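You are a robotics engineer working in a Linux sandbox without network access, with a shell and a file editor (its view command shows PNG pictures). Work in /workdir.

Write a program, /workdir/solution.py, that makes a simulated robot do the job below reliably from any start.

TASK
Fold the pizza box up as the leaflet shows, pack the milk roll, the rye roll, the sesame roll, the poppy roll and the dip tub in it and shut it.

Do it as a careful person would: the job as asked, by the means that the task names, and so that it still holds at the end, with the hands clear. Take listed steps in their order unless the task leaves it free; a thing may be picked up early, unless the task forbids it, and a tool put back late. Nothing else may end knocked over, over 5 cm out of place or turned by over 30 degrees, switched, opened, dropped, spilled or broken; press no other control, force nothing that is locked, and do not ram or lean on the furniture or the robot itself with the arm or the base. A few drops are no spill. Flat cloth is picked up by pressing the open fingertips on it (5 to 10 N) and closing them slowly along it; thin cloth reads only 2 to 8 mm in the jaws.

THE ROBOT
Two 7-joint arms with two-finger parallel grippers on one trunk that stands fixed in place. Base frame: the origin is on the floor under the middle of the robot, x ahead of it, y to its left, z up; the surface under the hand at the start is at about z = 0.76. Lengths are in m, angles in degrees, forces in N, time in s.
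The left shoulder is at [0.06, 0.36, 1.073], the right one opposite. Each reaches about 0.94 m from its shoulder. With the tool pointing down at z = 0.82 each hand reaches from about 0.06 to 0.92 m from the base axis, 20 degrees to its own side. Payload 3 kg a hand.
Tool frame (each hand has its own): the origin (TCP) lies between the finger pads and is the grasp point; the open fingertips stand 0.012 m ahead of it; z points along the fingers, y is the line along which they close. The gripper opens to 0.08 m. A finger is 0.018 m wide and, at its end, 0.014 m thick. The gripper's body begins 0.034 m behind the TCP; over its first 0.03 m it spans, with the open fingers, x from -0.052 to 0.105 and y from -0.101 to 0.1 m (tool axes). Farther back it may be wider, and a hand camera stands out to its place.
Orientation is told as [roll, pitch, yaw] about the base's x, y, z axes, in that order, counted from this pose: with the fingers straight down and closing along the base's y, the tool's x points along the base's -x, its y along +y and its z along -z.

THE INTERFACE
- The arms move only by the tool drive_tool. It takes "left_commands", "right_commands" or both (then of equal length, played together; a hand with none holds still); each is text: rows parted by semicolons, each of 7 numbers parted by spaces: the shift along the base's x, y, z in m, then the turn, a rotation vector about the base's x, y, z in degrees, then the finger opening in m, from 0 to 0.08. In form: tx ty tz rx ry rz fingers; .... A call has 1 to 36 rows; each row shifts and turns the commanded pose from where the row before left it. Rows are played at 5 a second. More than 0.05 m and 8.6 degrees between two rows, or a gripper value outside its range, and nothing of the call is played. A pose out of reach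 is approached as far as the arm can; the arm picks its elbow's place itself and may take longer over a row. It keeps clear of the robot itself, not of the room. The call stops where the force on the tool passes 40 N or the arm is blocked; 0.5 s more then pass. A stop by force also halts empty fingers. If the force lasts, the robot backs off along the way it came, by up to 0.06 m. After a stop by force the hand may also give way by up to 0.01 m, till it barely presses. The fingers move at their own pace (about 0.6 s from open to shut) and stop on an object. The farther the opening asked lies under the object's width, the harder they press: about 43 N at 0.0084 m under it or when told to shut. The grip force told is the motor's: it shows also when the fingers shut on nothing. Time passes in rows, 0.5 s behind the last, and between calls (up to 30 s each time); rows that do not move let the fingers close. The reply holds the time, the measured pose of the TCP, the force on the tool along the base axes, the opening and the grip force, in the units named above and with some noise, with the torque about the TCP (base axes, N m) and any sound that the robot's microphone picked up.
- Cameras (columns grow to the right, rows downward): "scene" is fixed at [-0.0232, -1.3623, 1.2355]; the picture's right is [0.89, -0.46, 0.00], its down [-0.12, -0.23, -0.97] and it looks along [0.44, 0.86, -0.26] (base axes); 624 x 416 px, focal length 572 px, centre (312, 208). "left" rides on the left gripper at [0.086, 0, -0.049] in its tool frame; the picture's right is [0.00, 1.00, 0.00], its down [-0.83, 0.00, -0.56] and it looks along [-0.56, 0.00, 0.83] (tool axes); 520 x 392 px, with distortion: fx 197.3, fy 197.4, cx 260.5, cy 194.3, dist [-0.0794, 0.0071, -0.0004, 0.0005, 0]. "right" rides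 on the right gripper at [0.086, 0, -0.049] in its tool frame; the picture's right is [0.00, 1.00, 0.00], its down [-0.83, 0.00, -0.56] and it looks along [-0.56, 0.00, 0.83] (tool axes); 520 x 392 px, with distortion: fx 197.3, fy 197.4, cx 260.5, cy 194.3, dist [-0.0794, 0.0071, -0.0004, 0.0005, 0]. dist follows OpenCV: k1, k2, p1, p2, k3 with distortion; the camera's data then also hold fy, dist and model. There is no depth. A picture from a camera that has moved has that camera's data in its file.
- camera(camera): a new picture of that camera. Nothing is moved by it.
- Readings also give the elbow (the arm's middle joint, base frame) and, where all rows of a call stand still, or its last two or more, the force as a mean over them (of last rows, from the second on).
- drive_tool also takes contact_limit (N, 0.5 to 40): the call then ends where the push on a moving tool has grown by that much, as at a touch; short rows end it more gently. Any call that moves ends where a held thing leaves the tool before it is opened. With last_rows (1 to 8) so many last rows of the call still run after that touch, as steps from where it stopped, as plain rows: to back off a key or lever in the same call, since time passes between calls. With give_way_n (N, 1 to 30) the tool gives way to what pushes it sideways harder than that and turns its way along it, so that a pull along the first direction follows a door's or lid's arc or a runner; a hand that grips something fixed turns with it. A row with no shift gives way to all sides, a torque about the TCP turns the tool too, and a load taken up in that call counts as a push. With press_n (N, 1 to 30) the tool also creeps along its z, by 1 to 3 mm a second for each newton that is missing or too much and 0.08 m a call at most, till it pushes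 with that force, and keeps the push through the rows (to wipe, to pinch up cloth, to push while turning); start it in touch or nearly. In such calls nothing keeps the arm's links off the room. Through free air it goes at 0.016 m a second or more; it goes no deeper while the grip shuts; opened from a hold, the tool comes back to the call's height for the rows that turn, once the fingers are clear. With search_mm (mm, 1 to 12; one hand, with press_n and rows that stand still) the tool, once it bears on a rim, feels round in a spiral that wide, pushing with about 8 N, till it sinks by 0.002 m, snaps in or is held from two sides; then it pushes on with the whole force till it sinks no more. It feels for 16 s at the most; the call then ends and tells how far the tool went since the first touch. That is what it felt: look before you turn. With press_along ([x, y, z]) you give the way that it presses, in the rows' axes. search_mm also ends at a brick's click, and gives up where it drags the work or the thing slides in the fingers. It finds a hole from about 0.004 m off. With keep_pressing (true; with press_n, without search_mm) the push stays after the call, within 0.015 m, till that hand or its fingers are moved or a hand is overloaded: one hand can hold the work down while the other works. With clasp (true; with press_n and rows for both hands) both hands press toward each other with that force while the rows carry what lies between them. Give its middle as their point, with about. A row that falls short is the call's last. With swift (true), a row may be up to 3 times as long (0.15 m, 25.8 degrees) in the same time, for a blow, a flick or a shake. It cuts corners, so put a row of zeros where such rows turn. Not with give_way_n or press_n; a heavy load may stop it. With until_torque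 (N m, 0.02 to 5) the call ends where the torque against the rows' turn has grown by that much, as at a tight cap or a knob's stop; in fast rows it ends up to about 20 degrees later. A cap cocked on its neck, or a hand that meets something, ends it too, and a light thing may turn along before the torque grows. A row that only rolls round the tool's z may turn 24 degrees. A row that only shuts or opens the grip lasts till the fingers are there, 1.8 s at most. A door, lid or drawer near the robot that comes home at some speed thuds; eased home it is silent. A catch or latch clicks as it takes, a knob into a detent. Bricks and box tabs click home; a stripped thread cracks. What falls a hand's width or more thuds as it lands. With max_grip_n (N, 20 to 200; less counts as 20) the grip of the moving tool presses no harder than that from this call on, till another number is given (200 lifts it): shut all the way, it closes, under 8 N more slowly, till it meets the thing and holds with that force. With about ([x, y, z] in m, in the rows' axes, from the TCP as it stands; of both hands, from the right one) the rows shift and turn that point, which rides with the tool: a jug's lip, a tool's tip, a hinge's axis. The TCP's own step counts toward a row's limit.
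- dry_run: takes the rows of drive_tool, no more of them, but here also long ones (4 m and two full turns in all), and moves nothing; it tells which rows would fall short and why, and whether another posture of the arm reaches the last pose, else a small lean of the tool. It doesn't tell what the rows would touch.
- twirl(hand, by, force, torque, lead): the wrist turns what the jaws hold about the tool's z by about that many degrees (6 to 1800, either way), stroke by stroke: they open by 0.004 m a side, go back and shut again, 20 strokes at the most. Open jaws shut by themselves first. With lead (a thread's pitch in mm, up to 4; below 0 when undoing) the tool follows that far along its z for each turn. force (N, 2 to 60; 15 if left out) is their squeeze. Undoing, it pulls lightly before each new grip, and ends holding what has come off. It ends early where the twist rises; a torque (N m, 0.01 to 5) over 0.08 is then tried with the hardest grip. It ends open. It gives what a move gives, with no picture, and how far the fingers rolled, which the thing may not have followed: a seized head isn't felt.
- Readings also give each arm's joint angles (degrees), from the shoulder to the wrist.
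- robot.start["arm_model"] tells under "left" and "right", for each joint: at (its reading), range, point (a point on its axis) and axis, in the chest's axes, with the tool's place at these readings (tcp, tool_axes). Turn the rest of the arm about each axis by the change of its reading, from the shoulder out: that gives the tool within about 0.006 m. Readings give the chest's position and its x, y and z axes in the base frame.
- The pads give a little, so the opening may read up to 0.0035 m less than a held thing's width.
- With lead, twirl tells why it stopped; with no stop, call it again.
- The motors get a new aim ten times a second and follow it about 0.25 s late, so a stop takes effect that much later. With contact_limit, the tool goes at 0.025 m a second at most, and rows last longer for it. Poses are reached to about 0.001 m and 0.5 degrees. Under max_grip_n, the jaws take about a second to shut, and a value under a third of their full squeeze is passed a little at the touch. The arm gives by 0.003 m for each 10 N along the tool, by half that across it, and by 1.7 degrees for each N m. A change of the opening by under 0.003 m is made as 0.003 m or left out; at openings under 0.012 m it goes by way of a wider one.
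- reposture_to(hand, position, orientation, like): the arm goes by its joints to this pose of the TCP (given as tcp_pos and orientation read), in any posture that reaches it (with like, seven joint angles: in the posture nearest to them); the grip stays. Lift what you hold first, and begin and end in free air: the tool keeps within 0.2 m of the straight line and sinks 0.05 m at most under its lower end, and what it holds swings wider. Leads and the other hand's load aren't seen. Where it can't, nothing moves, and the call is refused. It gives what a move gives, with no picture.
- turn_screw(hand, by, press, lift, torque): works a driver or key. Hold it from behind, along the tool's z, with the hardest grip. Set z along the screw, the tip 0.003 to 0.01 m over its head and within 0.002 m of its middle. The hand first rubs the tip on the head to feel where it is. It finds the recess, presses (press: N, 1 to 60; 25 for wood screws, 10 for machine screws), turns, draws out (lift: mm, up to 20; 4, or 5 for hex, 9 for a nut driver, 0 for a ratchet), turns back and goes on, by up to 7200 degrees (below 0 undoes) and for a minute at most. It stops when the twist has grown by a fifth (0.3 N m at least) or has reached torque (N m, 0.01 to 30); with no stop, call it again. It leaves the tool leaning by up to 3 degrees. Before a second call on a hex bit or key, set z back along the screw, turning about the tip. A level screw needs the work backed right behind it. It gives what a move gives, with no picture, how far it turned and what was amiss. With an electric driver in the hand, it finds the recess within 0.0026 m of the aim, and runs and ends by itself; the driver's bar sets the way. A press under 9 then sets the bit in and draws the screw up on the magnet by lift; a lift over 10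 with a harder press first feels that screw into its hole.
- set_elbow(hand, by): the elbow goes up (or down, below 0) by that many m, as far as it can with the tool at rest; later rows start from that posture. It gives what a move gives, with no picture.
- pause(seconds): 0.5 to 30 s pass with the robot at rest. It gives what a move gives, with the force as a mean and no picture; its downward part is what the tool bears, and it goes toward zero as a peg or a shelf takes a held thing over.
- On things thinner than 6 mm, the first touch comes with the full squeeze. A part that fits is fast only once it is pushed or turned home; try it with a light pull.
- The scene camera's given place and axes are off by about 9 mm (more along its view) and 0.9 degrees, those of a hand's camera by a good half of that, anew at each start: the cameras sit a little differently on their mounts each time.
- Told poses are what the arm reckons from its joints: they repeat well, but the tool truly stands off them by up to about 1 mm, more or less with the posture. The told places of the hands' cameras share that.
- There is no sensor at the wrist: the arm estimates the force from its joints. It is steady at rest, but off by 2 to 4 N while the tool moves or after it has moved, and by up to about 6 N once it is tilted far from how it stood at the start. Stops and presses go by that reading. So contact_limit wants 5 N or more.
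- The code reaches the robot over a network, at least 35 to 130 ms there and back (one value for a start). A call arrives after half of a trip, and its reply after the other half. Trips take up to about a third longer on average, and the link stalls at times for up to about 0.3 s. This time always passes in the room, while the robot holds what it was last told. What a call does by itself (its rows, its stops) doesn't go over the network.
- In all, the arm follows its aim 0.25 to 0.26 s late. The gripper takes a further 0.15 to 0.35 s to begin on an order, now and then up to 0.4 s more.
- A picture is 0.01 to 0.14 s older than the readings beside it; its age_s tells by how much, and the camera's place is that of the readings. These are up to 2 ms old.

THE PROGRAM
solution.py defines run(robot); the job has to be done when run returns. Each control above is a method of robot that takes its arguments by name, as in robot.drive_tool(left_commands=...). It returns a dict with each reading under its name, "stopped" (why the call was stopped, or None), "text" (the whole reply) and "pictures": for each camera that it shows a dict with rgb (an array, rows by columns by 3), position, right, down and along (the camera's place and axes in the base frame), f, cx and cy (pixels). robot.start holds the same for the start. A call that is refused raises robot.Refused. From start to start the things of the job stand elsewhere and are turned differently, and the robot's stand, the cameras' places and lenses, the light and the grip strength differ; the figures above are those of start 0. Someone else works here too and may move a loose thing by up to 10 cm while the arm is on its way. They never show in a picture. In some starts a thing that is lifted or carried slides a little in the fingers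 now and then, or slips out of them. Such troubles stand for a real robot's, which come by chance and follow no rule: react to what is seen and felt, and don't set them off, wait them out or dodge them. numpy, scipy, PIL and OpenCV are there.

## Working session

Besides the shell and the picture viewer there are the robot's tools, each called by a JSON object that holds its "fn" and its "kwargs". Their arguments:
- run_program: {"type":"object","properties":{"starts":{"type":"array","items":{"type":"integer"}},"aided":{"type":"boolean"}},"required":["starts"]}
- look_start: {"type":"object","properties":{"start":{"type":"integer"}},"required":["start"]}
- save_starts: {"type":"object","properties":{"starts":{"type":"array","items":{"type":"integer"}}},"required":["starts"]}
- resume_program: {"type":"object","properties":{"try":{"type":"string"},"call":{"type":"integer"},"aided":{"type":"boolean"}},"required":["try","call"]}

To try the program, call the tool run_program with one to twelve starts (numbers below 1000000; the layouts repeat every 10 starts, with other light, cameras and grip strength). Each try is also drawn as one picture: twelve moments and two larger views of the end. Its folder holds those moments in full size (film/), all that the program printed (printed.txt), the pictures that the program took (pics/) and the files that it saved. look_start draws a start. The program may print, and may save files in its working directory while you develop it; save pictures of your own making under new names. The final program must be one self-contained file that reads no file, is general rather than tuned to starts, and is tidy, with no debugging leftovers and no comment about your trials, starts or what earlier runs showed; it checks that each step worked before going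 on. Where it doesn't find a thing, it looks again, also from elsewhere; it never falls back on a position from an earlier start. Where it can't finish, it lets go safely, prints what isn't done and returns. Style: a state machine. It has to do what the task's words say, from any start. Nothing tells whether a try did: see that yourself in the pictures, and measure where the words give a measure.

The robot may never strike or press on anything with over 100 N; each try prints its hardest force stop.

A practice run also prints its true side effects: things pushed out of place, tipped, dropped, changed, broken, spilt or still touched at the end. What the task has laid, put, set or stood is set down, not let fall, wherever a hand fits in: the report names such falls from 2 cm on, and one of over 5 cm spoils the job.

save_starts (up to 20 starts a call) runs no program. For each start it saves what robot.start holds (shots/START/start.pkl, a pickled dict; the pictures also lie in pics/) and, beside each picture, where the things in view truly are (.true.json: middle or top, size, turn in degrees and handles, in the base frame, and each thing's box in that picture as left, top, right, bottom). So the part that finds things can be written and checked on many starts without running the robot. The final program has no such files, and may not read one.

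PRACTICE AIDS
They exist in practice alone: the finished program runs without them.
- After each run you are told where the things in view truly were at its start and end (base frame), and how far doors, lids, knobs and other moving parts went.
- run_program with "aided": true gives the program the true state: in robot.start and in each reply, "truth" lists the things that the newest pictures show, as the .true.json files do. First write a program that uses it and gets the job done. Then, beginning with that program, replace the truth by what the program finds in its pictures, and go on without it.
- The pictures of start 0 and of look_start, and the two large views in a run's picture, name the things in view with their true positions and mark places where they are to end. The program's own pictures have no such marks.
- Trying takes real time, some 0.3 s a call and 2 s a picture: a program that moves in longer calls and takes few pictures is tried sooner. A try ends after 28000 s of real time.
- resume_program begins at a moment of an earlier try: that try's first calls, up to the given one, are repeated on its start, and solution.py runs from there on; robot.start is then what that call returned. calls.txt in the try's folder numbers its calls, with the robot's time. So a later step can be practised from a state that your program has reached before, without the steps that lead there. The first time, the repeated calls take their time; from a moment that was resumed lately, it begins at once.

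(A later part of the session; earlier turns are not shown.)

```bash
cd /workdir && cat fin/g_tub.py && cat fin/g_pack.py
```

```text
    # ------------------------------------------------------------ a tub that has fallen over

    def clearance(self, pose):
        """How far the hand at a pose stays from the box's walls, the packed rolls and the leaflet."""
        palm = edge_samples(both_ways((-0.032, 0.1), (0.032, 0.1), (0.032, 0.025), (0.105, 0.025)), 0.004)[:, :2]
        hand = np.vstack([finger_points(pose.width), np.insert(palm, 2, -0.046, 1)])
        points = pose.p + (hand + (0, 0, TIP)) @ pose.axes.T
        x, y, z = self.box.local(points).T
        walls = np.maximum(np.abs(np.maximum(abs(x) - HALF_X, abs(y) - 0.093)) - 0.004, 4 * (z - WALL - 0.002))
        rolls = self.gap(np.column_stack([points[:, :2], TABLE_Z + 4 * (z - 0.026).clip(0)]))
        return min(walls.min(), rolls, self.edge + GOODS_DEPTH - points[:, 0].max())

    def tub_grasp(self, lid, way):
        """The best pose across the lid, and by how much the lid is then tilted from the palm toward the camera."""
        height = max(lid[2] - TABLE_Z + np.interp(-way[2], (0.35, 1), (-0.012, 0.006)), CARD + GRIP_HEIGHT)
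        poses = [Frame(*lid[:2], yaw).pose((0, 0, height), 0, lean_x=lean, width=self.jaws())
                 for yaw in range(-235, 91, 5) for lean in (0, -15)]

        def tilt(pose):
            return wrap(np.degrees(np.arctan2(way @ pose.axes[:, 0], -way @ pose.axes[:, 2])), 30)

        def merit(pose):
            skew = abs(way @ pose.axes[:, 1])
            return min(self.clearance(pose), 0.005) - 0.01 * skew - (skew > 0.4) - 2e-5 * abs(tilt(pose)) - 0.004 * (tilt(pose) < -40)

        best = max(poses, key=merit)
        return best, tilt(best)

    def find_tub(self):
        """Finds out how the tub lies, by its red lid. Unless it stands upright, takes it across the lid."""
        arms = self.arms
        if TUB in self.goods:
            near = self.goods.pop(TUB).origin
        else:
            views = [self.view_from(LEFT, post) for post in self.search_posts()]
            near = reddest(views, (self.edge, self.box.y - 0.1), (self.edge + GOODS_DEPTH, self.goods_y + 0.35))
        views = [self.view_from(LEFT, BASE.pose((min(near[0] + x, self.edge + 0.28), near[1] + y, 0.13), 0, width=JAWS))
                 for x, y in ((0.04, -0.07), (-0.02, 0.0), (0.04, 0.07), (0.09, 0.0))]
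        lid, way = fit_tub(views, reddest(views, near[:2] - 0.08, near[:2] + 0.08))
        rims = lid + np.vstack([circle(TUB_LID), circle(TUB_FOOT, -TUB_DEPTH)]) @ across(way)
        in_box, top = (np.abs(self.box.local(lid)[:2]) < (HALF_X, HALF_Y)).all(), rims[:, 2].max() - TABLE_Z
        self.goods[TUB] = Good(*lid[:2], 0, CARD if in_box else 0.0)
        if way[2] > cos(12) and top < 0.04:
            return self.tick_off() if in_box else self.grasp
        grasp, tilt = self.tub_grasp(lid, way)
        if self.clearance(grasp) < 0:
            if in_box and top < WALL + 0.003:
                return self.tick_off()
            raise Failed(f'the fingers have no room at the fallen {TUB}')
        arms.over(LEFT, grasp.raised(0.045))
        arms.go(LEFT, grasp, step=0.012)
        self.take(FIRM)
        lean = np.clip(tilt - 10, 0, MOST_LEAN) if tilt < MOST_LEAN + 103 else 0
        goal = Frame(*self.board, LEAN_YAW).pose((0, 0, 0), 0, lean_x=lean, width=arms.aim[LEFT].width)
        lowest = (goal.p + (rims - grasp.p) @ grasp.axes @ goal.axes.T)[:, 2].min()
        self.tub_goal = goal.raised(TABLE_Z + BOARD + 0.0015 - lowest)
        return self.turn_tub

    def turn_tub(self):
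        """Lets the tub down on the board, as near to upright as a lean of the hand brings it. The next look tells how it settles."""
        arms, goal = self.arms, self.tub_goal
        over_board = BASE.pose((*self.board, 0.09), LEAN_YAW, width=goal.width)
        arms.go(LEFT, arms.above(LEFT, 0.1), step=0.015)
        arms.go(LEFT, over_board, goal.raised(0.045), step=0.025)
        if arms.squeeze(LEFT) > FELT:
            arms.go(LEFT, goal, step=0.008)
            self.goods[TUB] = Good(*self.board, 0, BOARD)
        else:
            self.goods.pop(TUB, None)
        self.in_hand = False
        arms.wait(LEFT, 0.075)
        arms.go(LEFT, goal.raised(0.08).opened(0.075), over_board.raised(0.04).opened(JAWS), step=0.02)
        return self.find_tub

    # ------------------------------------------------------------ packing

    def jaws(self):
        return JAWS_IN_BOX if self.goods[self.good].floor == CARD else JAWS

    def gap(self, points):
        """How far these points stay from the other goods."""
        others = [good.origin for name, good in self.goods.items() if name != self.good]
        return min((np.linalg.norm(points - other, axis=-1).min() - GOOD_RADIUS for other in others), default=np.inf)

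    def room(self, hand, width):
        """How far the fingers, this far open and down at a place, stay from the walls and from the other goods."""
        def fingers(*depths):
            return hand.world([(x, side * (width / 2 + y), 0) for x in (-0.009, 0.009) for side in (-1, 1) for y in depths])

        x, y, _ = self.box.local(fingers(0, 0.0264)).T
        beyond = np.max([abs(x) - 0.09, y - 0.086, -y - 0.0915], 0)
        return min(-beyond.max() if hand.floor == CARD else beyond.min() - 0.012, self.gap(fingers(0, 0.009, 0.018)))

    def spot(self):
        """The good's place in the box: the first free one of the pinwheel, or else the nearest to it that has room."""
        grid = product(np.linspace(-0.055, 0.055, 23), np.linspace(-0.061, 0.054, 24), range(-60, 91, 30))
        spares = sorted(grid, key=lambda spot: np.linalg.norm((vec(*spot) - SPOTS) * (1, 1, 1e-4), axis=1).min())
        for x, y, yaw in (*SPOTS, *spares):
            place = Good(*self.box.world((x, y, 0))[:2], self.box.angle + yaw, CARD)
            if self.gap(place.origin) > GOOD_RADIUS and self.room(place, GRIPS[0]) > 0:
                return place
        raise Failed(f'the box has no room for the {self.good}')

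    def sight(self, pose, reach):
        """Looks from a pose, notes the goods within a reach of it, and tells whether the next good is among them."""
        view = self.view_from(LEFT, pose)
        low, high = (np.clip(pose.p[:2] + way * reach, (self.edge, -1), (self.edge + GOODS_DEPTH, 1)) for way in (-1, 1))
        found = Sorter(view).goods(low, high, self.box if self.folded else None, self.goods)
        self.goods.update({name: good for name, good in found.items() if name not in self.packed})
        return self.good in found

    def sight_box(self):
        return self.sight(self.box.pose((0, -0.025, 0.125), -90, width=self.arms.aim[LEFT].width), 0.13)

    def search_posts(self):
        places = [(self.edge + x, self.goods_y + y) for x, y in ((0.14, 0.05), (0.25, 0.0), (0.2, 0.2), (0.1, -0.05), (0.27, -0.15))]
        return [BASE.pose((x, y, 0.2), 0, width=JAWS) for x, y in places + [(self.box.x + 0.06, self.box.y)]]

    def find_good(self):
        """Chooses the next good. If its place is not known, looks for it in the box and over the table."""
        self.good = next((name for name in GOODS if name not in self.packed), None)
        if self.good is None:
            return self.raise_lid
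        self.arms.go(LEFT, self.arms.above(LEFT, 0.12))
        if self.good == TUB and TUB not in self.goods:
            return self.find_tub
        if self.good in self.goods or self.sight_box() or any(self.sight(post, 0.22) for post in self.search_posts()):
            return self.grasp
        raise Failed(f'the {self.good} is not seen')

    def tick_off(self):
        self.packed.append(self.good)
        return self.find_good

    def best_grasp(self):
        """The hand's place on the good, at the yaw that meets two flat sides and leaves most room."""
        good = self.goods[self.good]
        yaws = np.arange(-180, 46, 15) if self.good == TUB else good.angle % 90 + np.arange(-270, 1, 90)

        def merit(hand):
            body = hand.world([(0.055, 0, 0), (-0.11, 0, 0)] + [(x, y, 0) for x in (-0.025, 0.025) for y in (-0.1, 0.1)])
            room = min(0.012, self.room(hand, self.jaws()), self.edge + GOODS_DEPTH - body[:, 0].max())
            return room - 2e-5 * abs(hand.angle + 45)

        return max((Good(good.x, good.y, yaw, good.floor) for yaw in yaws if -200 < yaw < 70), key=merit)

    def grasp(self):
        """Comes down over the good in stages, looking again at each, and takes it.

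        A good in the box stays if it lies where it was set down, or where the fingers have no room to take it again."""
        arms, yaw = self.arms, 0.0

        def over(height):
            return BASE.pose((*self.goods[self.good].origin[:2], height), yaw, width=self.jaws())

        if not (self.sight_box() if self.goods[self.good].floor == CARD else self.sight(over(0.12), 0.13)):
            del self.goods[self.good]
            return self.find_good
        before, yaw = self.goods[self.good], self.best_grasp().angle
        if before.floor == CARD:
            as_set = np.linalg.norm(before.origin - self.set_at) < 0.009
            if self.good == TUB and not as_set:
                return self.find_tub
            if as_set or self.room(self.best_grasp(), self.jaws()) < 0:
                return self.tick_off()
        arms.go(LEFT, over(0.075))
        seen = before.floor == CARD or any(self.sight(over(height), 0.13) for height in (0.05, 0.09, 0.12))
        if not seen or np.linalg.norm(self.goods[self.good].origin - before.origin) > 0.006:
            arms.go(LEFT, arms.above(LEFT, 0.075))
            return self.grasp
        arms.go(LEFT, over(arms.aim[LEFT].p[2] - TABLE_Z - TIP), over(self.goods[self.good].floor + GRIP_HEIGHT), step=0.012)
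        self.take(FELT)
        return self.stow

    def take(self, force):
        """Shuts the fingers a little farther each time, till they feel the good with this force."""
        for width in GRIPS:
            self.arms.wait(LEFT, width)
            self.in_hand = self.arms.squeeze(LEFT) > force
            if self.in_hand:
                return
            self.arms.wait(LEFT, self.jaws())
        raise Failed(f'the fingers do not feel the {self.good}')

    def is_lost(self, seen_lying):
        """The good counts as lost only if it is seen lying somewhere and is no longer felt."""
        self.in_hand = not (seen_lying and self.arms.squeeze(LEFT) < FELT)
        return not self.in_hand

    def set_down(self, place):
        """Carries the good just over the walls and sets it down. If it has slipped into the box, the fingers stay up."""
        arms, width, slips = self.arms, self.arms.aim[LEFT].width, self.arms.slips
        yaw, low = wrap(2 * place.angle, -120) / 2, place.floor + GRIP_HEIGHT + 0.002

        def at(height, opening=width):
            return BASE.pose((place.x, place.y, height), yaw, width=opening)

        arms.go(LEFT, arms.above(LEFT, 0.08), at(0.08), step=0.025)
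        if arms.slips > slips:
            self.goods[self.good] = place
            if self.is_lost(self.sight_box()):
                return
            arms.go(LEFT, at(0.08), step=0.025)
        arms.go(LEFT, at(low), step=0.012)
        self.goods[self.good], self.set_at, self.in_hand = place, place.origin, False
        arms.go(LEFT, *[at(low, JAWS_IN_BOX)] * 3, at(0.075, JAWS_IN_BOX), step=0.015)

    def stow(self):
        """Lifts the good and, unless it has stayed behind, sets it down at its spot. The next look tells whether it lies there."""
        self.arms.go(LEFT, self.arms.above(LEFT, 0.08), step=0.015)
        if not self.is_lost(self.sight(self.arms.aim[LEFT], 0.012)):
            self.set_down(self.spot())
        return self.grasp
```

```bash
cd /workdir && cat fin/a_geom.py fin/b_box.py fin/c_see.py
```

```text
"""Folds the pizza box, packs four rolls and the dip tub in it and shuts it."""
import re
from collections import Counter
from contextlib import suppress
from itertools import product

import cv2
import numpy as np
from scipy.optimize import least_squares, linear_sum_assignment
from scipy.spatial.transform import Rotation

LEFT, RIGHT = 'left', 'right'
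HANDS = (LEFT, RIGHT)
TABLE_Z = 0.76
SHOULDERS = {LEFT: (0.06, 0.36), RIGHT: (0.06, -0.36)}
SHOULDER_Z = 1.073
# The wrist's centre lies so far behind the fingertips and off the hand's axis, and gets so far from the shoulder.
WRIST_BACK, WRIST_OFF, ARM_LENGTH = 0.219, 0.088, 0.712
TIP = 0.012
TOOL_DOWN = np.diag([-1.0, 1.0, -1.0])


class Failed(Exception):
    """A step cannot be finished."""


# ---------------------------------------------------------------- geometry

def vec(*a):
    return np.array(a, float)


def sin(degrees):
    return np.sin(np.radians(degrees))


def cos(degrees):
    return np.cos(np.radians(degrees))


def unit(a):
    return a / np.maximum(np.linalg.norm(a, axis=-1, keepdims=True), 1e-12)


def turn(axis, degrees):
    return Rotation.from_rotvec(np.radians(degrees) * unit(vec(*axis))).as_matrix()


def wrap(degrees, near=0.0):
    return (degrees - near + 180) % 360 - 180 + near


class Pose:
    """A hand: its TCP, its lean from upright, its yaw (not wrapped) and its opening."""

    def __init__(self, p, lean, yaw, width):
        self.p, self.lean, self.yaw, self.width = vec(*p), lean, yaw, width
        self.axes = lean @ turn((0, 0, 1), yaw) @ TOOL_DOWN

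    @staticmethod
    def from_axes(p, axes, near, width):
        back = -axes[:, 2]
        hinge = np.cross((0, 0, 1), back)
        lean = turn(hinge, np.degrees(np.arctan2(np.linalg.norm(hinge), back[2])))
        flat = lean.T @ axes @ TOOL_DOWN
        return Pose(p, lean, wrap(np.degrees(np.arctan2(flat[1, 0], flat[0, 0])), near), width)

    def moved(self, shift):
        return Pose(self.p + shift, self.lean, self.yaw, self.width)

    def raised(self, dz):
        return self.moved(vec(0, 0, dz))

    def opened(self, width):
        return Pose(self.p, self.lean, self.yaw, width)

    def carried(self, start, goal):
        """This pose, if it rides along with a frame from `start` to `goal`."""
        swing = goal.axes @ start.axes.T
        return Pose(goal.world(start.local(self.p)), swing @ self.lean @ swing.T, self.yaw + goal.angle - start.angle, self.width)

    def within_reach(self, hand):
        """This pose, leaning about the fingertips toward the shoulder if the arm is too short for it otherwise."""
        tips = self.p + TIP * self.axes[:, 2]
        way = tips - vec(*SHOULDERS[hand], SHOULDER_Z)
        for angle in np.arange(0, 15.1, 0.5):
            swing = turn(np.cross(self.axes[:, 2], way), angle)
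            fingers = swing @ self.axes[:, 2]
            if np.hypot(way @ fingers - WRIST_BACK, np.linalg.norm(np.cross(way, fingers)) - WRIST_OFF) < ARM_LENGTH:
                break
        return Pose(tips - TIP * fingers, swing @ self.lean, self.yaw, self.width)

    def rows_to(self, other, step, swing):
        lean = np.degrees(Rotation.from_matrix(other.lean @ self.lean.T).magnitude())
        rows = max(np.linalg.norm(other.p - self.p) / step, (abs(other.yaw - self.yaw) + lean) / swing)
        return max(1, int(np.ceil(rows - 1e-6)))

    def toward(self, other, share):
        swing = Rotation.from_matrix(other.lean @ self.lean.T).as_rotvec()
        return Pose(self.p + share * (other.p - self.p), Rotation.from_rotvec(share * swing).as_matrix() @ self.lean,
                    self.yaw + share * (other.yaw - self.yaw), other.width)


class Frame:
    """A frame on the table. In the box's frame +y is the front and +x the side far from the robot at first."""

    def __init__(self, x, y, angle):
        self.x, self.y, self.angle = x, y, angle
        self.origin, self.axes = vec(x, y, TABLE_Z), turn((0, 0, 1), angle)

    def world(self, points):
        return self.origin + np.asarray(points, float) @ self.axes.T

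    def local(self, points):
        return (np.asarray(points, float) - self.origin) @ self.axes

    def way(self, *direction):
        return self.axes @ vec(*direction)

    def toward(self, other, share):
        return Frame(*((1 - share) * vec(self.x, self.y, self.angle) + share * vec(other.x, other.y, other.angle)))

    def turned(self, angle, about):
        pivot = self.world(about)
        return Frame(*(pivot + turn((0, 0, 1), angle) @ (self.origin - pivot))[:2], self.angle + angle)

    def pose(self, at, yaw, lean_x=0.0, lean_y=0.0, width=0.0, on=(0, 0, 0)):
        """The point `on` (tool axes, from between the fingertips) lies at `at`; the wrist leans toward +x and +y."""
        lean = self.axes @ turn((1, 0, 0), -lean_y) @ turn((0, 1, 0), lean_x) @ self.axes.T
        pose = Pose(self.world(at), lean, self.angle + yaw, width)
        return pose.moved(-pose.axes @ (vec(*on) + vec(0, 0, TIP)))


BASE = Frame(0.0, 0.0, 0.0)


# ---------------------------------------------------------------- the box

CARD = 0.003
HALF_X, HALF_Y, WALL = 0.0915, 0.0965, 0.053
NEAR, FAR = -1, 1
FRONT, BACK = 1, -1
SIDES = [('side', side) for side in (NEAR, FAR)]
WINGS = [('wing', side) for side in (NEAR, FAR)]
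EARS = [('ear', side, end) for side in (FAR, NEAR) for end in (FRONT, BACK)]


def both_ways(*half):
    return list(half) + [(u, -v) for u, v in half[::-1]]


def cut_blank():
    """Panel: parent, hinge point and direction away from the hinge (in the parent), outline (away from, along the hinge)."""
    cut = {'base': (None, None, None, both_ways((-HALF_Y, HALF_X), (HALF_Y, HALF_X))),
           'front wall': ('base', (HALF_Y, 0), (1, 0), both_ways((0, HALF_X), (WALL, HALF_X))),
           'wall top': ('front wall', (WALL, 0), (1, 0), both_ways((0, 0.089), (0.007, 0.089))),
           'inner wall': ('wall top', (0.007, 0), (1, 0), both_ways((0, 0.089), (0.051, 0.0868))),
           'back wall': ('base', (-HALF_Y, 0), (-1, 0), both_ways((0, HALF_X), (WALL, HALF_X))),
           'lid': ('back wall', (WALL, 0), (1, 0), both_ways((0, 0.088), (0.184, 0.088))),
           'flap': ('lid', (0.184, 0), (1, 0), both_ways((0, 0.0832), (0.0455, 0.071)))}
    ear = ((0, 0.002), (0.0593, 0.002), (0.0593, 0.0415), (0.042, 0.0515), (0, 0.0515))
    wing = ((0, 0.0052), (0.015, 0.0115), (0.03, 0.0275), (0.039, 0.0432), (0.045, 0.058), (0.045, 0.158), (0, 0.178))
    for side in (NEAR, FAR):
        cut['side', side] = ('base', (0, side * HALF_X), (0, side), both_ways((0, 0.093), (WALL, 0.093)))
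        cut['wing', side] = ('lid', (0, -side * 0.088), (0, -side), [(u, side * v) for u, v in wing])
        for end in (FRONT, BACK):
            way = -side * end
            cut['ear', side, end] = (('side', side), (0, way * 0.093), (0, way), [(u, -way * v) for u, v in ear])
    return cut


CUT = cut_blank()


class Panel:
    """A panel in the box's frame: u leads away from its hinge, v along it, n is its inner face's normal."""

    def __init__(self, origin, u, v, n, outline):
        self.origin, self.u, self.v, self.n, self.outline = origin, u, v, n, np.array(outline, float)

    def at(self, u, v=0.0, n=0.0):
        return self.origin + np.multiply.outer(u, self.u) + np.multiply.outer(v, self.v) + n * self.n

    def covers(self, points):
        u, v = (points - self.origin) @ self.u, (points - self.origin) @ self.v
        corners = self.outline
        edges = np.roll(corners, -1, 0) - corners
        sides = edges[:, 0] * (v[:, None] - corners[:, 1]) - edges[:, 1] * (u[:, None] - corners[:, 0])
        return (sides >= 0).all(1) | (sides <= 0).all(1)

    def crosses(self, eye, points):
        """Whether the rays from the eye through the points meet the panel."""
        rays = points - eye
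        reach = (self.origin - eye) @ self.n / (rays @ self.n + 1e-12)
        return (reach > 0) & self.covers(eye + reach[:, None] * rays)


def fold(angles):
    """All panels, with the creases at these angles."""
    panels = {'base': Panel(vec(0, 0, CARD / 2), vec(0, 1, 0), vec(1, 0, 0), vec(0, 0, 1), CUT['base'][3])}
    for name, (parent, hinge, away, outline) in CUT.items():
        if parent:
            p, c, s = panels[parent], cos(angles.get(name, 0.0)), sin(angles.get(name, 0.0))
            u, v = away[0] * p.u + away[1] * p.v, away[0] * p.v - away[1] * p.u
            panels[name] = Panel(p.at(*hinge), c * u + s * p.n, v, c * p.n - s * u, outline)
    return panels


def edge_samples(outline, spacing=0.007):
    """Rows of u, v and the outward direction, all round an outline."""
    corners, rows = np.array(outline, float), []
    for a, b in zip(corners, np.roll(corners, -1, 0)):
        count = max(1, round(np.linalg.norm(b - a) / spacing))
        out = unit(vec(b[1] - a[1], a[0] - b[0]))
        out *= np.sign(out @ (a - corners.mean(0)))
        rows += [(*(a + (b - a) * (i + 0.5) / count), *out) for i in range(count)]
    return np.array(rows)


EDGES = {name: edge_samples(cut[3]) for name, cut in CUT.items()}
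EDGE_OWNERS = np.concatenate([[i] * len(rows) for i, rows in enumerate(EDGES.values())])


def edge_points(panels):
    return np.vstack([panels[name].at(rows[:, 0], rows[:, 1]) for name, rows in EDGES.items()])


def finger_points(width=0.0, fingers=(-1, 1)):
    """Points on the fingers' surface, in tool axes from between the fingertips."""
    ring = ((-1, 0), (0, 0), (1, 0), (-1, 0.5), (1, 0.5), (-1, 1), (-0.5, 1), (0, 1), (0.5, 1), (1, 1))
    return np.array([(a * np.interp(d, (0, 0.046), (0.009, 0.0105)),
                      finger * (width / 2 + b * np.interp(d, (0, 0.036), (0.014, 0.0264))), -d)
                     for d in np.linspace(0, 0.046, 47) for finger in fingers for a, b in ring])


def against(frame, panel, at, yaw, lean_x=0.0, lean_y=0.0, gap=0.0, width=0.0, fingers=(-1, 1), way=None):
    """Fingertips at `at`, moved along `way` (else outward) till the fingers just touch the panel's outer face."""
    way = -panel.n if way is None else vec(*way)
    points = at + finger_points(width, fingers) @ BASE.pose(at, yaw, lean_x, lean_y).axes.T
    depth = ((points - panel.origin) @ panel.n + CARD / 2) / -(way @ panel.n)
    over = panel.covers(points + depth[:, None] * way)
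    return frame.pose(at + ((depth[over] if over.any() else depth).max() + gap) * way, yaw, lean_x, lean_y, width)


def pinch(frame, at, back, camera, width=0.0, out=0.0):
    """The TCP lies at `at`, or `out` from there; the wrist and the camera lie in these two directions."""
    axes = frame.axes @ np.column_stack([camera, np.cross(camera, back), -back])
    return Pose.from_axes(frame.world(at + out * back), axes, 0, width)


# ---------------------------------------------------------------- seeing

# How far a hand's camera tends to sit off its told place (m) and axes (rad).
MOUNT_SPREAD = (0.005, 0.005, 0.009, 0.01, 0.01, 0.01)


def robot_spheres(readings):
    """Spheres (x, y, z, radius) that cover both hands and forearms."""
    spheres = []
    for hand in HANDS:
        tcp, half = vec(*readings[hand + '_tcp_pos']), readings[hand + '_gripper_width'] / 2
        axes = Rotation.from_euler('xyz', readings[hand + '_orientation'], degrees=True).as_matrix() @ TOOL_DOWN
        parts = [((0, y, -0.062), 0.036) for y in np.linspace(-0.085, 0.085, 9)]
        parts += [((0, side * (half + y), z), r) for side in (-1, 1)
                  for y, z, r in ((0.006, 0.004, 0.017), (0.009, -0.01, 0.018), (0.013, -0.026, 0.021))]
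        parts += [((0, 0, z), 0.055) for z in (-0.11, -0.15, -0.2)] + [((0.088, 0, -0.062), 0.03)]
        spheres += [(*(tcp + axes @ at), radius) for at, radius in parts]
        wrist, elbow = tcp - 0.21 * axes[:, 2], vec(*readings[hand + '_elbow'])
        spheres += [(*(wrist + share * (elbow - wrist)), 0.085) for share in np.linspace(0.15, 1, 7)]
    return np.array(spheres)


def tints(rgb):
    """Warmth (red over blue), redness (red over green) and lightness, as logarithms."""
    red, green, blue = np.moveaxis(np.log(rgb), -1, 0)
    return np.stack([red - blue, red - green, red], -1)


class View:
    """A hand camera's picture, with the table's colour as white. `mount` corrects the camera's told place."""

    def __init__(self, hand, picture, spheres, mount, table_edge):
        self.hand, self.picture, self.mount, self.table_edge = hand, picture, mount, table_edge
        self.told = np.array([picture['right'], picture['down'], picture['along']], float)
        self.rgb = picture['rgb'].astype(np.float32) + 4
        # Overexposed green and red are guessed from what is left, as for something yellow.
        red, green, blue = np.moveaxis(self.rgb, -1, 0)
        np.maximum(green, (green > 256) * (blue < 215) * np.minimum(1.6 * blue, 330), out=green)
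        np.maximum(red, (red > 250) * green * (green / blue) ** 0.42, out=red)
        self.spheres = spheres[np.linalg.norm(spheres[:, :3] - picture['position'], axis=1) > spheres[:, 3] + 0.01]
        top = self.rgb[:len(self.rgb) * 2 // 3].reshape(-1, 3)
        self.rgb /= np.median(top[top[:, 2] >= np.percentile(top[:, 2], 88)], 0)

    def eye(self, mount=None):
        mount = self.mount if mount is None else mount
        return self.picture['position'] + mount[:3] @ self.told, Rotation.from_rotvec(mount[3:]).as_matrix().T @ self.told

    def project(self, points, mount=None):
        place, axes = self.eye(mount)
        seen, lens = (points - place) @ axes.T, self.picture
        x, y = (seen[..., i] / np.maximum(seen[..., 2], 1e-3) for i in (0, 1))
        k1, k2, p1, p2, k3 = lens.get('dist', (0, 0, 0, 0, 0))
        r2 = np.minimum(x * x + y * y, 4.0)
        gain = 1 + r2 * (k1 + r2 * (k2 + r2 * k3))
        x, y = (x * gain + 2 * p1 * x * y + p2 * (r2 + 2 * x * x) * (r2 < 4),
                y * gain + 2 * p2 * x * y + p1 * (r2 + 2 * y * y) * (r2 < 4))
        return np.stack([lens['f'] * x + lens['cx'], lens.get('fy', lens['f']) * y + lens['cy']], -1)

    def shows(self, points, margin=6):
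        """Whether the points lie in the picture and are not hidden by the robot."""
        place, axes = self.eye()
        pixels, (rows, columns) = self.project(points), self.rgb.shape[:2]
        inside = (pixels > margin).all(-1) & (pixels < vec(columns, rows) - margin).all(-1)
        rays, centres = unit(points - place), self.spheres[:, :3] - place
        along = rays @ centres.T
        hidden = (along > 0) & ((centres ** 2).sum(1) - along ** 2 < self.spheres[:, 3] ** 2)
        return inside & (rays @ axes[2] > 0.4) & ~hidden.any(-1)

    def has_table_behind(self, points):
        """Only there can card be told from what lies behind it: the floor has nearly its colour."""
        place = self.eye()[0]
        behind = place + (points - place) * (place[2] - TABLE_Z) / np.maximum(place[2] - points[:, 2:], 1e-3)
        return (behind[:, 0] > self.table_edge + 0.008) & (np.linalg.norm(behind - points, axis=1) < 0.4)

    @staticmethod
    def sample(image, pixels):
< truncated lines 327-382 >
...values[3:]))},
                dict(zip(mounts, values[3 + len(creases):].reshape(-1, 6))))

    def misfit(z):
        place, bends, trial = unpack(z)
        points = edge_points(fold(bends))
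        errors = [((view.project(place.world(points[numbers] + lips), trial.get(view.hand)) - pixels) * normals).sum(1)[found]
                  for view, (numbers, lips, pixels, normals, found) in zip(views, edges)]
        return np.concatenate([*errors, z])

    z = np.zeros(len(prior))
    for reach in (16, 9, 5, 3) if calibrate else (9, 5, 3):
        edges = [find_edges(view, *unpack(z)[:2], reach) for view in views]
        z = least_squares(misfit, z, loss='cauchy', f_scale=reach / 5, max_nfev=20).x
        for hand, mount in unpack(z)[2].items():
            mounts[hand][:] = mount
    return unpack(z)[:2]


def agreement(views, frame, angles, names=EDGES):
    """How many outline samples of these panels the views confirm, and how many they could."""
    wanted = [i for i, name in enumerate(EDGES) if name in names]
    confirmed = total = 0
    for view in views:
        numbers, lips, pixels, _, found = find_edges(view, frame, angles, 3)
        expected = view.project(frame.world(edge_points(fold(angles))[numbers] + lips))
        mine = np.isin(EDGE_OWNERS[numbers], wanted)
        confirmed += (mine & found & (np.linalg.norm(pixels - expected, axis=1) < 2)).sum()
        total += mine.sum()
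    return confirmed, total


def agrees(views, frame, angles, share, names=EDGES):
    confirmed, total = agreement(views, frame, angles, names)
    return confirmed >= share * total - 4


def rim_contrast(views, frame, angles, name):
    """How clearly light and shade part along an ear's free edges. A folded ear has only card behind it and gets a bonus."""
    panel, rows = fold(angles)[name], EDGES[name]
    u, v, out_u, out_v = rows[(rows[:, 0] > 0.008) & (np.abs(rows[:, 1]) > 0.012)].T
    points, ahead = frame.world(panel.at(u, v)), frame.world(panel.at(u - 0.001 * out_v, v + 0.001 * out_u))
    total = 0.0
    for view in views:
        pixels = view.project(points)
        tangents = unit(view.project(ahead) - pixels)[:, None]
        line = pixels[:, None] + np.arange(-2, 3)[:, None] * tangents[..., ::-1] * (1, -1)
        light = np.log(sum(view.sample(view.rgb, line + side * tangents)[..., 0] for side in (-1.5, 0, 1.5)))
        total += np.tanh(np.abs(light[:, 2:] - light[:, :-2]).max(1) / 0.15) @ view.shows(points)
    return total / len(views) / len(points) + 0.16 * (76 < angles[name] < 98)


def measure_box(views, frame, angles, creases):
    """Fits the box, and sweeps each of these creases in case it stands far from where it should."""
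    fitted, bends = fit_box(views, frame, angles, creases)
    angles = dict(angles)

    def merit(name, angle):
        confirmed, total = agreement(views, fitted, {**bends, name: angle})
        return confirmed - 0.3 * total

    for name in creases:
        best = max(np.arange(-36, 125, 4), key=lambda angle: merit(name, angle))
        if merit(name, best) > merit(name, bends[name]) + 8:
            angles[name] = best
            fitted, bends = fit_box(views, fitted, angles, creases)
    for name in set(creases) & set(EARS):
        bends[name] = max(np.arange(-40, 125, 3), key=lambda angle: rim_contrast(views, fitted, {**bends, name: angle}, name))
    return fitted, bends


def search_box(views, frame, angles, shift, swing):
    """The place within `shift` and `swing` of a frame where the box's outline parts card from table best."""
    grid = np.arange(-shift, shift + 1e-6, 0.012)
    places = np.stack(np.meshgrid(frame.x + grid, frame.y + grid, [TABLE_Z]), -1).reshape(-1, 1, 3).astype(np.float32)
    turns = frame.angle + np.arange(-swing, swing + 1e-6, 4.0)
    scores = np.zeros((len(turns), len(places)))
    for view in views:
        bright = view.rgb[..., 0] > 0.45 * np.percentile(view.rgb[..., 0], 80)
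        warm = tints(view.rgb)[..., 0] > 0.3
        colour = cv2.GaussianBlur(bright * np.where(warm, 1, -1).astype(np.float32), (0, 0), 2)
        colour[[0, -1]], colour[:, [0, -1]] = 0, 0
        if any(angles.values()):
            _, _, out, points = silhouette(view, frame, angles)
        else:
            points, out = flat_outline()
        keep = slice(0, None, max(1, len(points) // 60))
        for i, angle in enumerate(turns if len(points) else ()):
            inner, outer = (view.sample(colour, view.project(places + (points + step * out)[keep] @ turn((0, 0, 1), angle).T))
                            for step in (-0.012, 0.012))
            scores[i] += np.minimum(inner, -outer).clip(0).sum(1)
    i, k = np.unravel_index(scores.argmax(), scores.shape)
    return Frame(float(places[k, 0, 0]), float(places[k, 0, 1]), wrap(turns[i]))


def flat_outline():
    panels = fold({})
    points = edge_points(panels)
    out = np.vstack([np.outer(rows[:, 2], panels[name].u) + np.outer(rows[:, 3], panels[name].v) for name, rows in EDGES.items()])
    free = ~np.any([panel.covers(points + 0.012 * out) for panel in panels.values()], 0)
    return points[free], out[free]


def find_table_edge(views, box):
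    """The x of the table's near edge: where most lines across it step up from the floor to the light, grey top. 0 if unseen."""
    xs, found = np.arange(0.2, box.x, 0.001), []
    for view in views:
        for y in box.y + np.arange(-0.35, 0.2, 0.02):
            points = np.column_stack([xs, np.full((len(xs), 2), (y, TABLE_Z))])
            rgb, shown = view.sample(view.rgb, view.project(points)), view.shows(points)
            blue, grey = rgb[:, 2], tints(rgb)[:, 0] < 0.2
            rise = (blue[12:] - blue[:-12]) * (blue[12:] > 1.25 * blue[:-12]) * grey[12:] * shown[12:] * shown[:-12]
            i = rise.argmax()
            if rise[i] > 0.2:
                found.append(xs[i + np.argmax(blue[i:] > blue[i] + rise[i] / 2)])
    alike = max(([other for other in found if abs(other - x) < 0.005] for x in found), key=len, default=[])
    return float(np.median(alike)) if len(alike) >= max(10, len(found) / 2) else 0.0


TUB = 'dip tub'
ROLLS = {'milk roll': (0.66, 0.17, -0.1), 'rye roll': (0.95, 0.4, -0.7),
         'sesame roll': (1.04, 0.36, -0.28), 'poppy roll': (0.96, 0.27, -0.23)}
GOODS = (*ROLLS, TUB)
BOARD, PIXEL, ROLL_WARMTH = 0.008, 0.002, 0.6
# The tub's rims, from the middle of its lid: the lid's radius, the foot's radius and how far below the foot lies.
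TUB_LID, TUB_FOOT, TUB_DEPTH = 0.0265, 0.021, 0.0245


class Good(Frame):
    """Where a roll or the tub lies, and the height of what it lies on."""

    def __init__(self, x, y, angle, floor):
        super().__init__(x, y, angle)
        self.floor = floor


def circle(radius, height=0.0, count=36):
    turns = np.arange(count) * 360 / count
    return np.column_stack([radius * cos(turns), radius * sin(turns), np.full(count, height)])


def cushion():
    """Points on a roll: a flattened ball, squarish from above."""
    round_, up = np.meshgrid(np.arange(0, 360, 6), np.arange(-80, 81, 10))
    wide, tall = ((np.abs(cos(angle)) ** power + np.abs(sin(angle)) ** power) ** (-1 / power)
                  for angle, power in ((round_, 3.3), (up, 2.7)))
    radius = 0.0253 * wide * tall * cos(up)
    return np.stack([radius * cos(round_), radius * sin(round_), 0.012 + 0.0138 * tall * sin(up)], -1).reshape(-1, 3)


class Sorter:
    """Finds the goods in a view. A roll is warmer than all that lies round it; the tub has a white label in a red rim."""

    def __init__(self, view):
        self.view, self.eye = view, view.eye()[0]
        self.tint = cv2.GaussianBlur(tints(view.rgb), (0, 0), 0.8)
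        self.warm = cv2.medianBlur(self.tint[..., 0] + 0.25 * self.tint[..., 2], 5)
        self.pale = -self.tint[..., 1]

    def colour(self, points):
        return np.median(self.view.sample(self.tint, self.view.project(points)[None])[0], 0)

    @staticmethod
    def contrast(inner, outer, scale, axis=-1):
        """How far the level drops outward all round, from -1 to 1. A rise to another roll does not count against it."""
        drops = np.tanh((inner - outer) / scale)
        return np.where(outer > ROLL_WARMTH, np.maximum(drops, 0), drops).mean(axis)

    def fit(self, is_tub, good):
        """The place near a guess where the outline of a roll or of the tub's label follows an edge best, and how well."""
        view, eye = self.view, self.eye
        level, surface = (self.pale, circle(0.0212, 0.0256, 60)) if is_tub else (self.warm, cushion())
        ray = good.world((0, 0, good.floor + 0.015)) - eye
        pixel, across = np.linalg.norm(ray) / view.picture['f'], unit(np.cross(ray, (1, 0, 0)))
        out = circle(1, count=48)[:, :2] @ np.array([across, np.cross(unit(ray), across)])
        for step, swings in ((0.0018, np.arange(0, 90, 15)), (0.0005, np.arange(-12, 13, 4))):
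            grid, gap, fits = step * np.arange(-4, 5), max(step, 1.4 * pixel), []
            shifts = np.stack(np.meshgrid(grid, grid, [0]), -1).reshape(-1, 1, 3)
            for angle in good.angle + swings:
                points = Frame(good.x, good.y, angle).world(surface + (0, 0, good.floor))
                rim = points[((points - eye) @ out.T / ((points - eye) @ ray)[:, None]).argmax(0)]
                inner, outer = (view.sample(level, view.project(rim + shifts + side * gap * out)) for side in (-1, 1))
                shown = view.shows(rim, 2)
                scores = self.contrast(inner * shown, outer * shown, 0.25)
                i = scores.argmax()
                fits.append((scores[i], self.contrast(inner[i] * shown, outer[i] * shown, 0.06),
                             Good(*(good.origin + shifts[i, 0])[:2], angle, good.floor)))
            _, quality, good = max(fits, key=lambda fit: fit[0])
        return good, quality

    def find(self, is_tub, low, high, box):
        """The rolls, or the tubs, between two corners, each with its colour."""
        view = self.view
        axes = (np.arange(a - 0.036, b + 0.036, PIXEL) for a, b in zip(low, high))
        points = np.stack(np.meshgrid(*axes, TABLE_Z + 0.024), -1)[:, :, 0]
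        plan = view.sample(self.pale if is_tub else self.warm, view.project(points))
        inner, outer = (0.012, 0.024) if is_tub else (0.018, 0.036)
        merit = self.contrast(np.percentile(around(plan, inner), 25, 0), around(plan, outer), 0.1, 0)
        merit *= around(view.shows(points, 2).astype(np.float32), 0.024).mean(0) > 0.8
        merit *= (points[..., :2] >= low).all(-1) & (points[..., :2] <= high).all(-1) & (unit(self.eye - points)[..., 2] > 0.55)
        merit = cv2.GaussianBlur(merit, (0, 0), 0.7) + 0.01 * cv2.distanceTransform(np.uint8(merit > 0.75), cv2.DIST_L2, 3)
        while merit.max() > 0.75:
            point = points.reshape(-1, 3)[merit.argmax()]
            merit[np.linalg.norm(points - point, axis=-1) < 0.036] = 0
            in_box = box is not None and (np.abs(box.local(point)[:2]) < (HALF_X, HALF_Y)).all()
            floor = CARD if in_box else BOARD if self.colour(point + circle(0.036, -0.008))[0] > 0.3 else 0.0
            good, quality = self.fit(is_tub, Good(*point[:2], 0, floor))
            if quality > 0.6:
                yield good, self.colour(good.world(np.vstack([circle(r, floor + 0.022) for r in (0.006, 0.012, 0.017)])))

    def goods(self, low, high, box, known):
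        """The goods between two corners by name. A roll that has stayed keeps its name; the others are told by their colour."""
        rolls = list(self.find(False, low, high, box))
        costs = np.zeros((len(ROLLS), len(rolls)))
        for k, (roll, seen) in enumerate(rolls):
            misfits = np.linalg.norm((seen - vec(*ROLLS.values())) / (0.1, 0.04, 0.25), axis=1)
            for i, (name, misfit) in enumerate(zip(ROLLS, misfits)):
                if name not in known:
                    costs[i, k] = min(misfit - 4, -0.1) if misfits.min() < 4 else 0
                elif np.linalg.norm(known[name].origin - roll.origin) < 0.025:
                    costs[i, k] = -20 if misfits.min() < 7 else 0
                elif (known[name].floor == CARD) == (roll.floor == CARD):
                    costs[i, k] = min(misfit - 4, 0)
        found = {GOODS[i]: rolls[k][0] for i, k in zip(*linear_sum_assignment(costs)) if costs[i, k] < 0}
        found.update([(TUB, tub) for tub, seen in self.find(True, low, high, box) if seen[0] < 0.4][:1])
        return found


def around(plan, radius):
    """For each pixel of a plan, its values on a circle round it."""
    shifts = (np.float32([[1, 0, x], [0, 1, y]]) for x, y, _ in circle(radius / PIXEL, count=18))
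    return np.array([cv2.warpAffine(plan, shift, plan.shape[1::-1]) for shift in shifts])


def crimson(view):
    """From 0 to 1: how surely each pixel shows the red of the tub's lid. Rolls, card and wood are yellower."""
    red, green, blue = np.moveaxis(cv2.GaussianBlur(view.rgb, (0, 0), 0.7), -1, 0)
    return np.clip((np.minimum(red - green, red + 1.5 * blue - 2.5 * green) / (green + 0.25) - 0.06) / 0.2, 0, 1)


def reddest(views, low, high):
    """The place between two corners that has most of the lid's red round it."""
    points = np.stack(np.meshgrid(*(np.arange(a, b, PIXEL) for a, b in zip(low, high)), TABLE_Z + 0.02), -1)[:, :, 0]
    plans = [view.sample(crimson(view), view.project(points)) * view.shows(points) for view in views]
    red = sum(np.sqrt(cv2.GaussianBlur(plan, (0, 0), 0.02 / PIXEL).clip(0)) for plan in plans)
    if red.max() < 0.1:
        raise Failed(f'the {TUB} is not seen')
    return points.reshape(-1, 3)[red.argmax()]


def across(ways):
    """For each direction, three axes as rows of which it is the last."""
    first = unit(np.cross(ways, (0.6, 0.8, 0)))
    return np.stack([first, np.cross(ways, first), ways], -2)


def fit_tub(views, near):
    """The middle of the tub's lid and the way that it faces: of ever closer guesses, the one whose red parts cover most red."""
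    ring, up = circle(1, count=24), np.tile(vec(0, 0, 1), (24, 1))
    points, normals = np.vstack([TUB_LID * ring, 0.024 * ring + 0.0015 * up]), np.vstack([3.5 * ring, 5 * up])
    reds, chance = [crimson(view) - 0.3 for view in views], np.random.default_rng(0)
    lids, ways = near[None], np.zeros((1, 3))
    for spread in 0.014 * 0.68 ** np.arange(9):
        picks = chance.integers(len(lids), size=6000)
        lids = lids[picks] + spread * chance.normal(size=(len(picks), 3))
        ways = unit(ways[picks] + 60 * spread * chance.normal(size=lids.shape))
        at, areas = lids[:, None] + points @ across(ways), normals @ across(ways)
        merits = sum((view.sample(red, view.project(at)) * (areas * unit(view.eye()[0] - at)).sum(-1).clip(0)).sum(1)
                     for view, red in zip(views, reds))
        best = np.argsort(-merits)[:100]
        lids, ways = lids[best], ways[best]
    if merits.max() < 0:
        raise Failed(f'the views of the {TUB} do not agree')
    return lids[0], ways[0]
```

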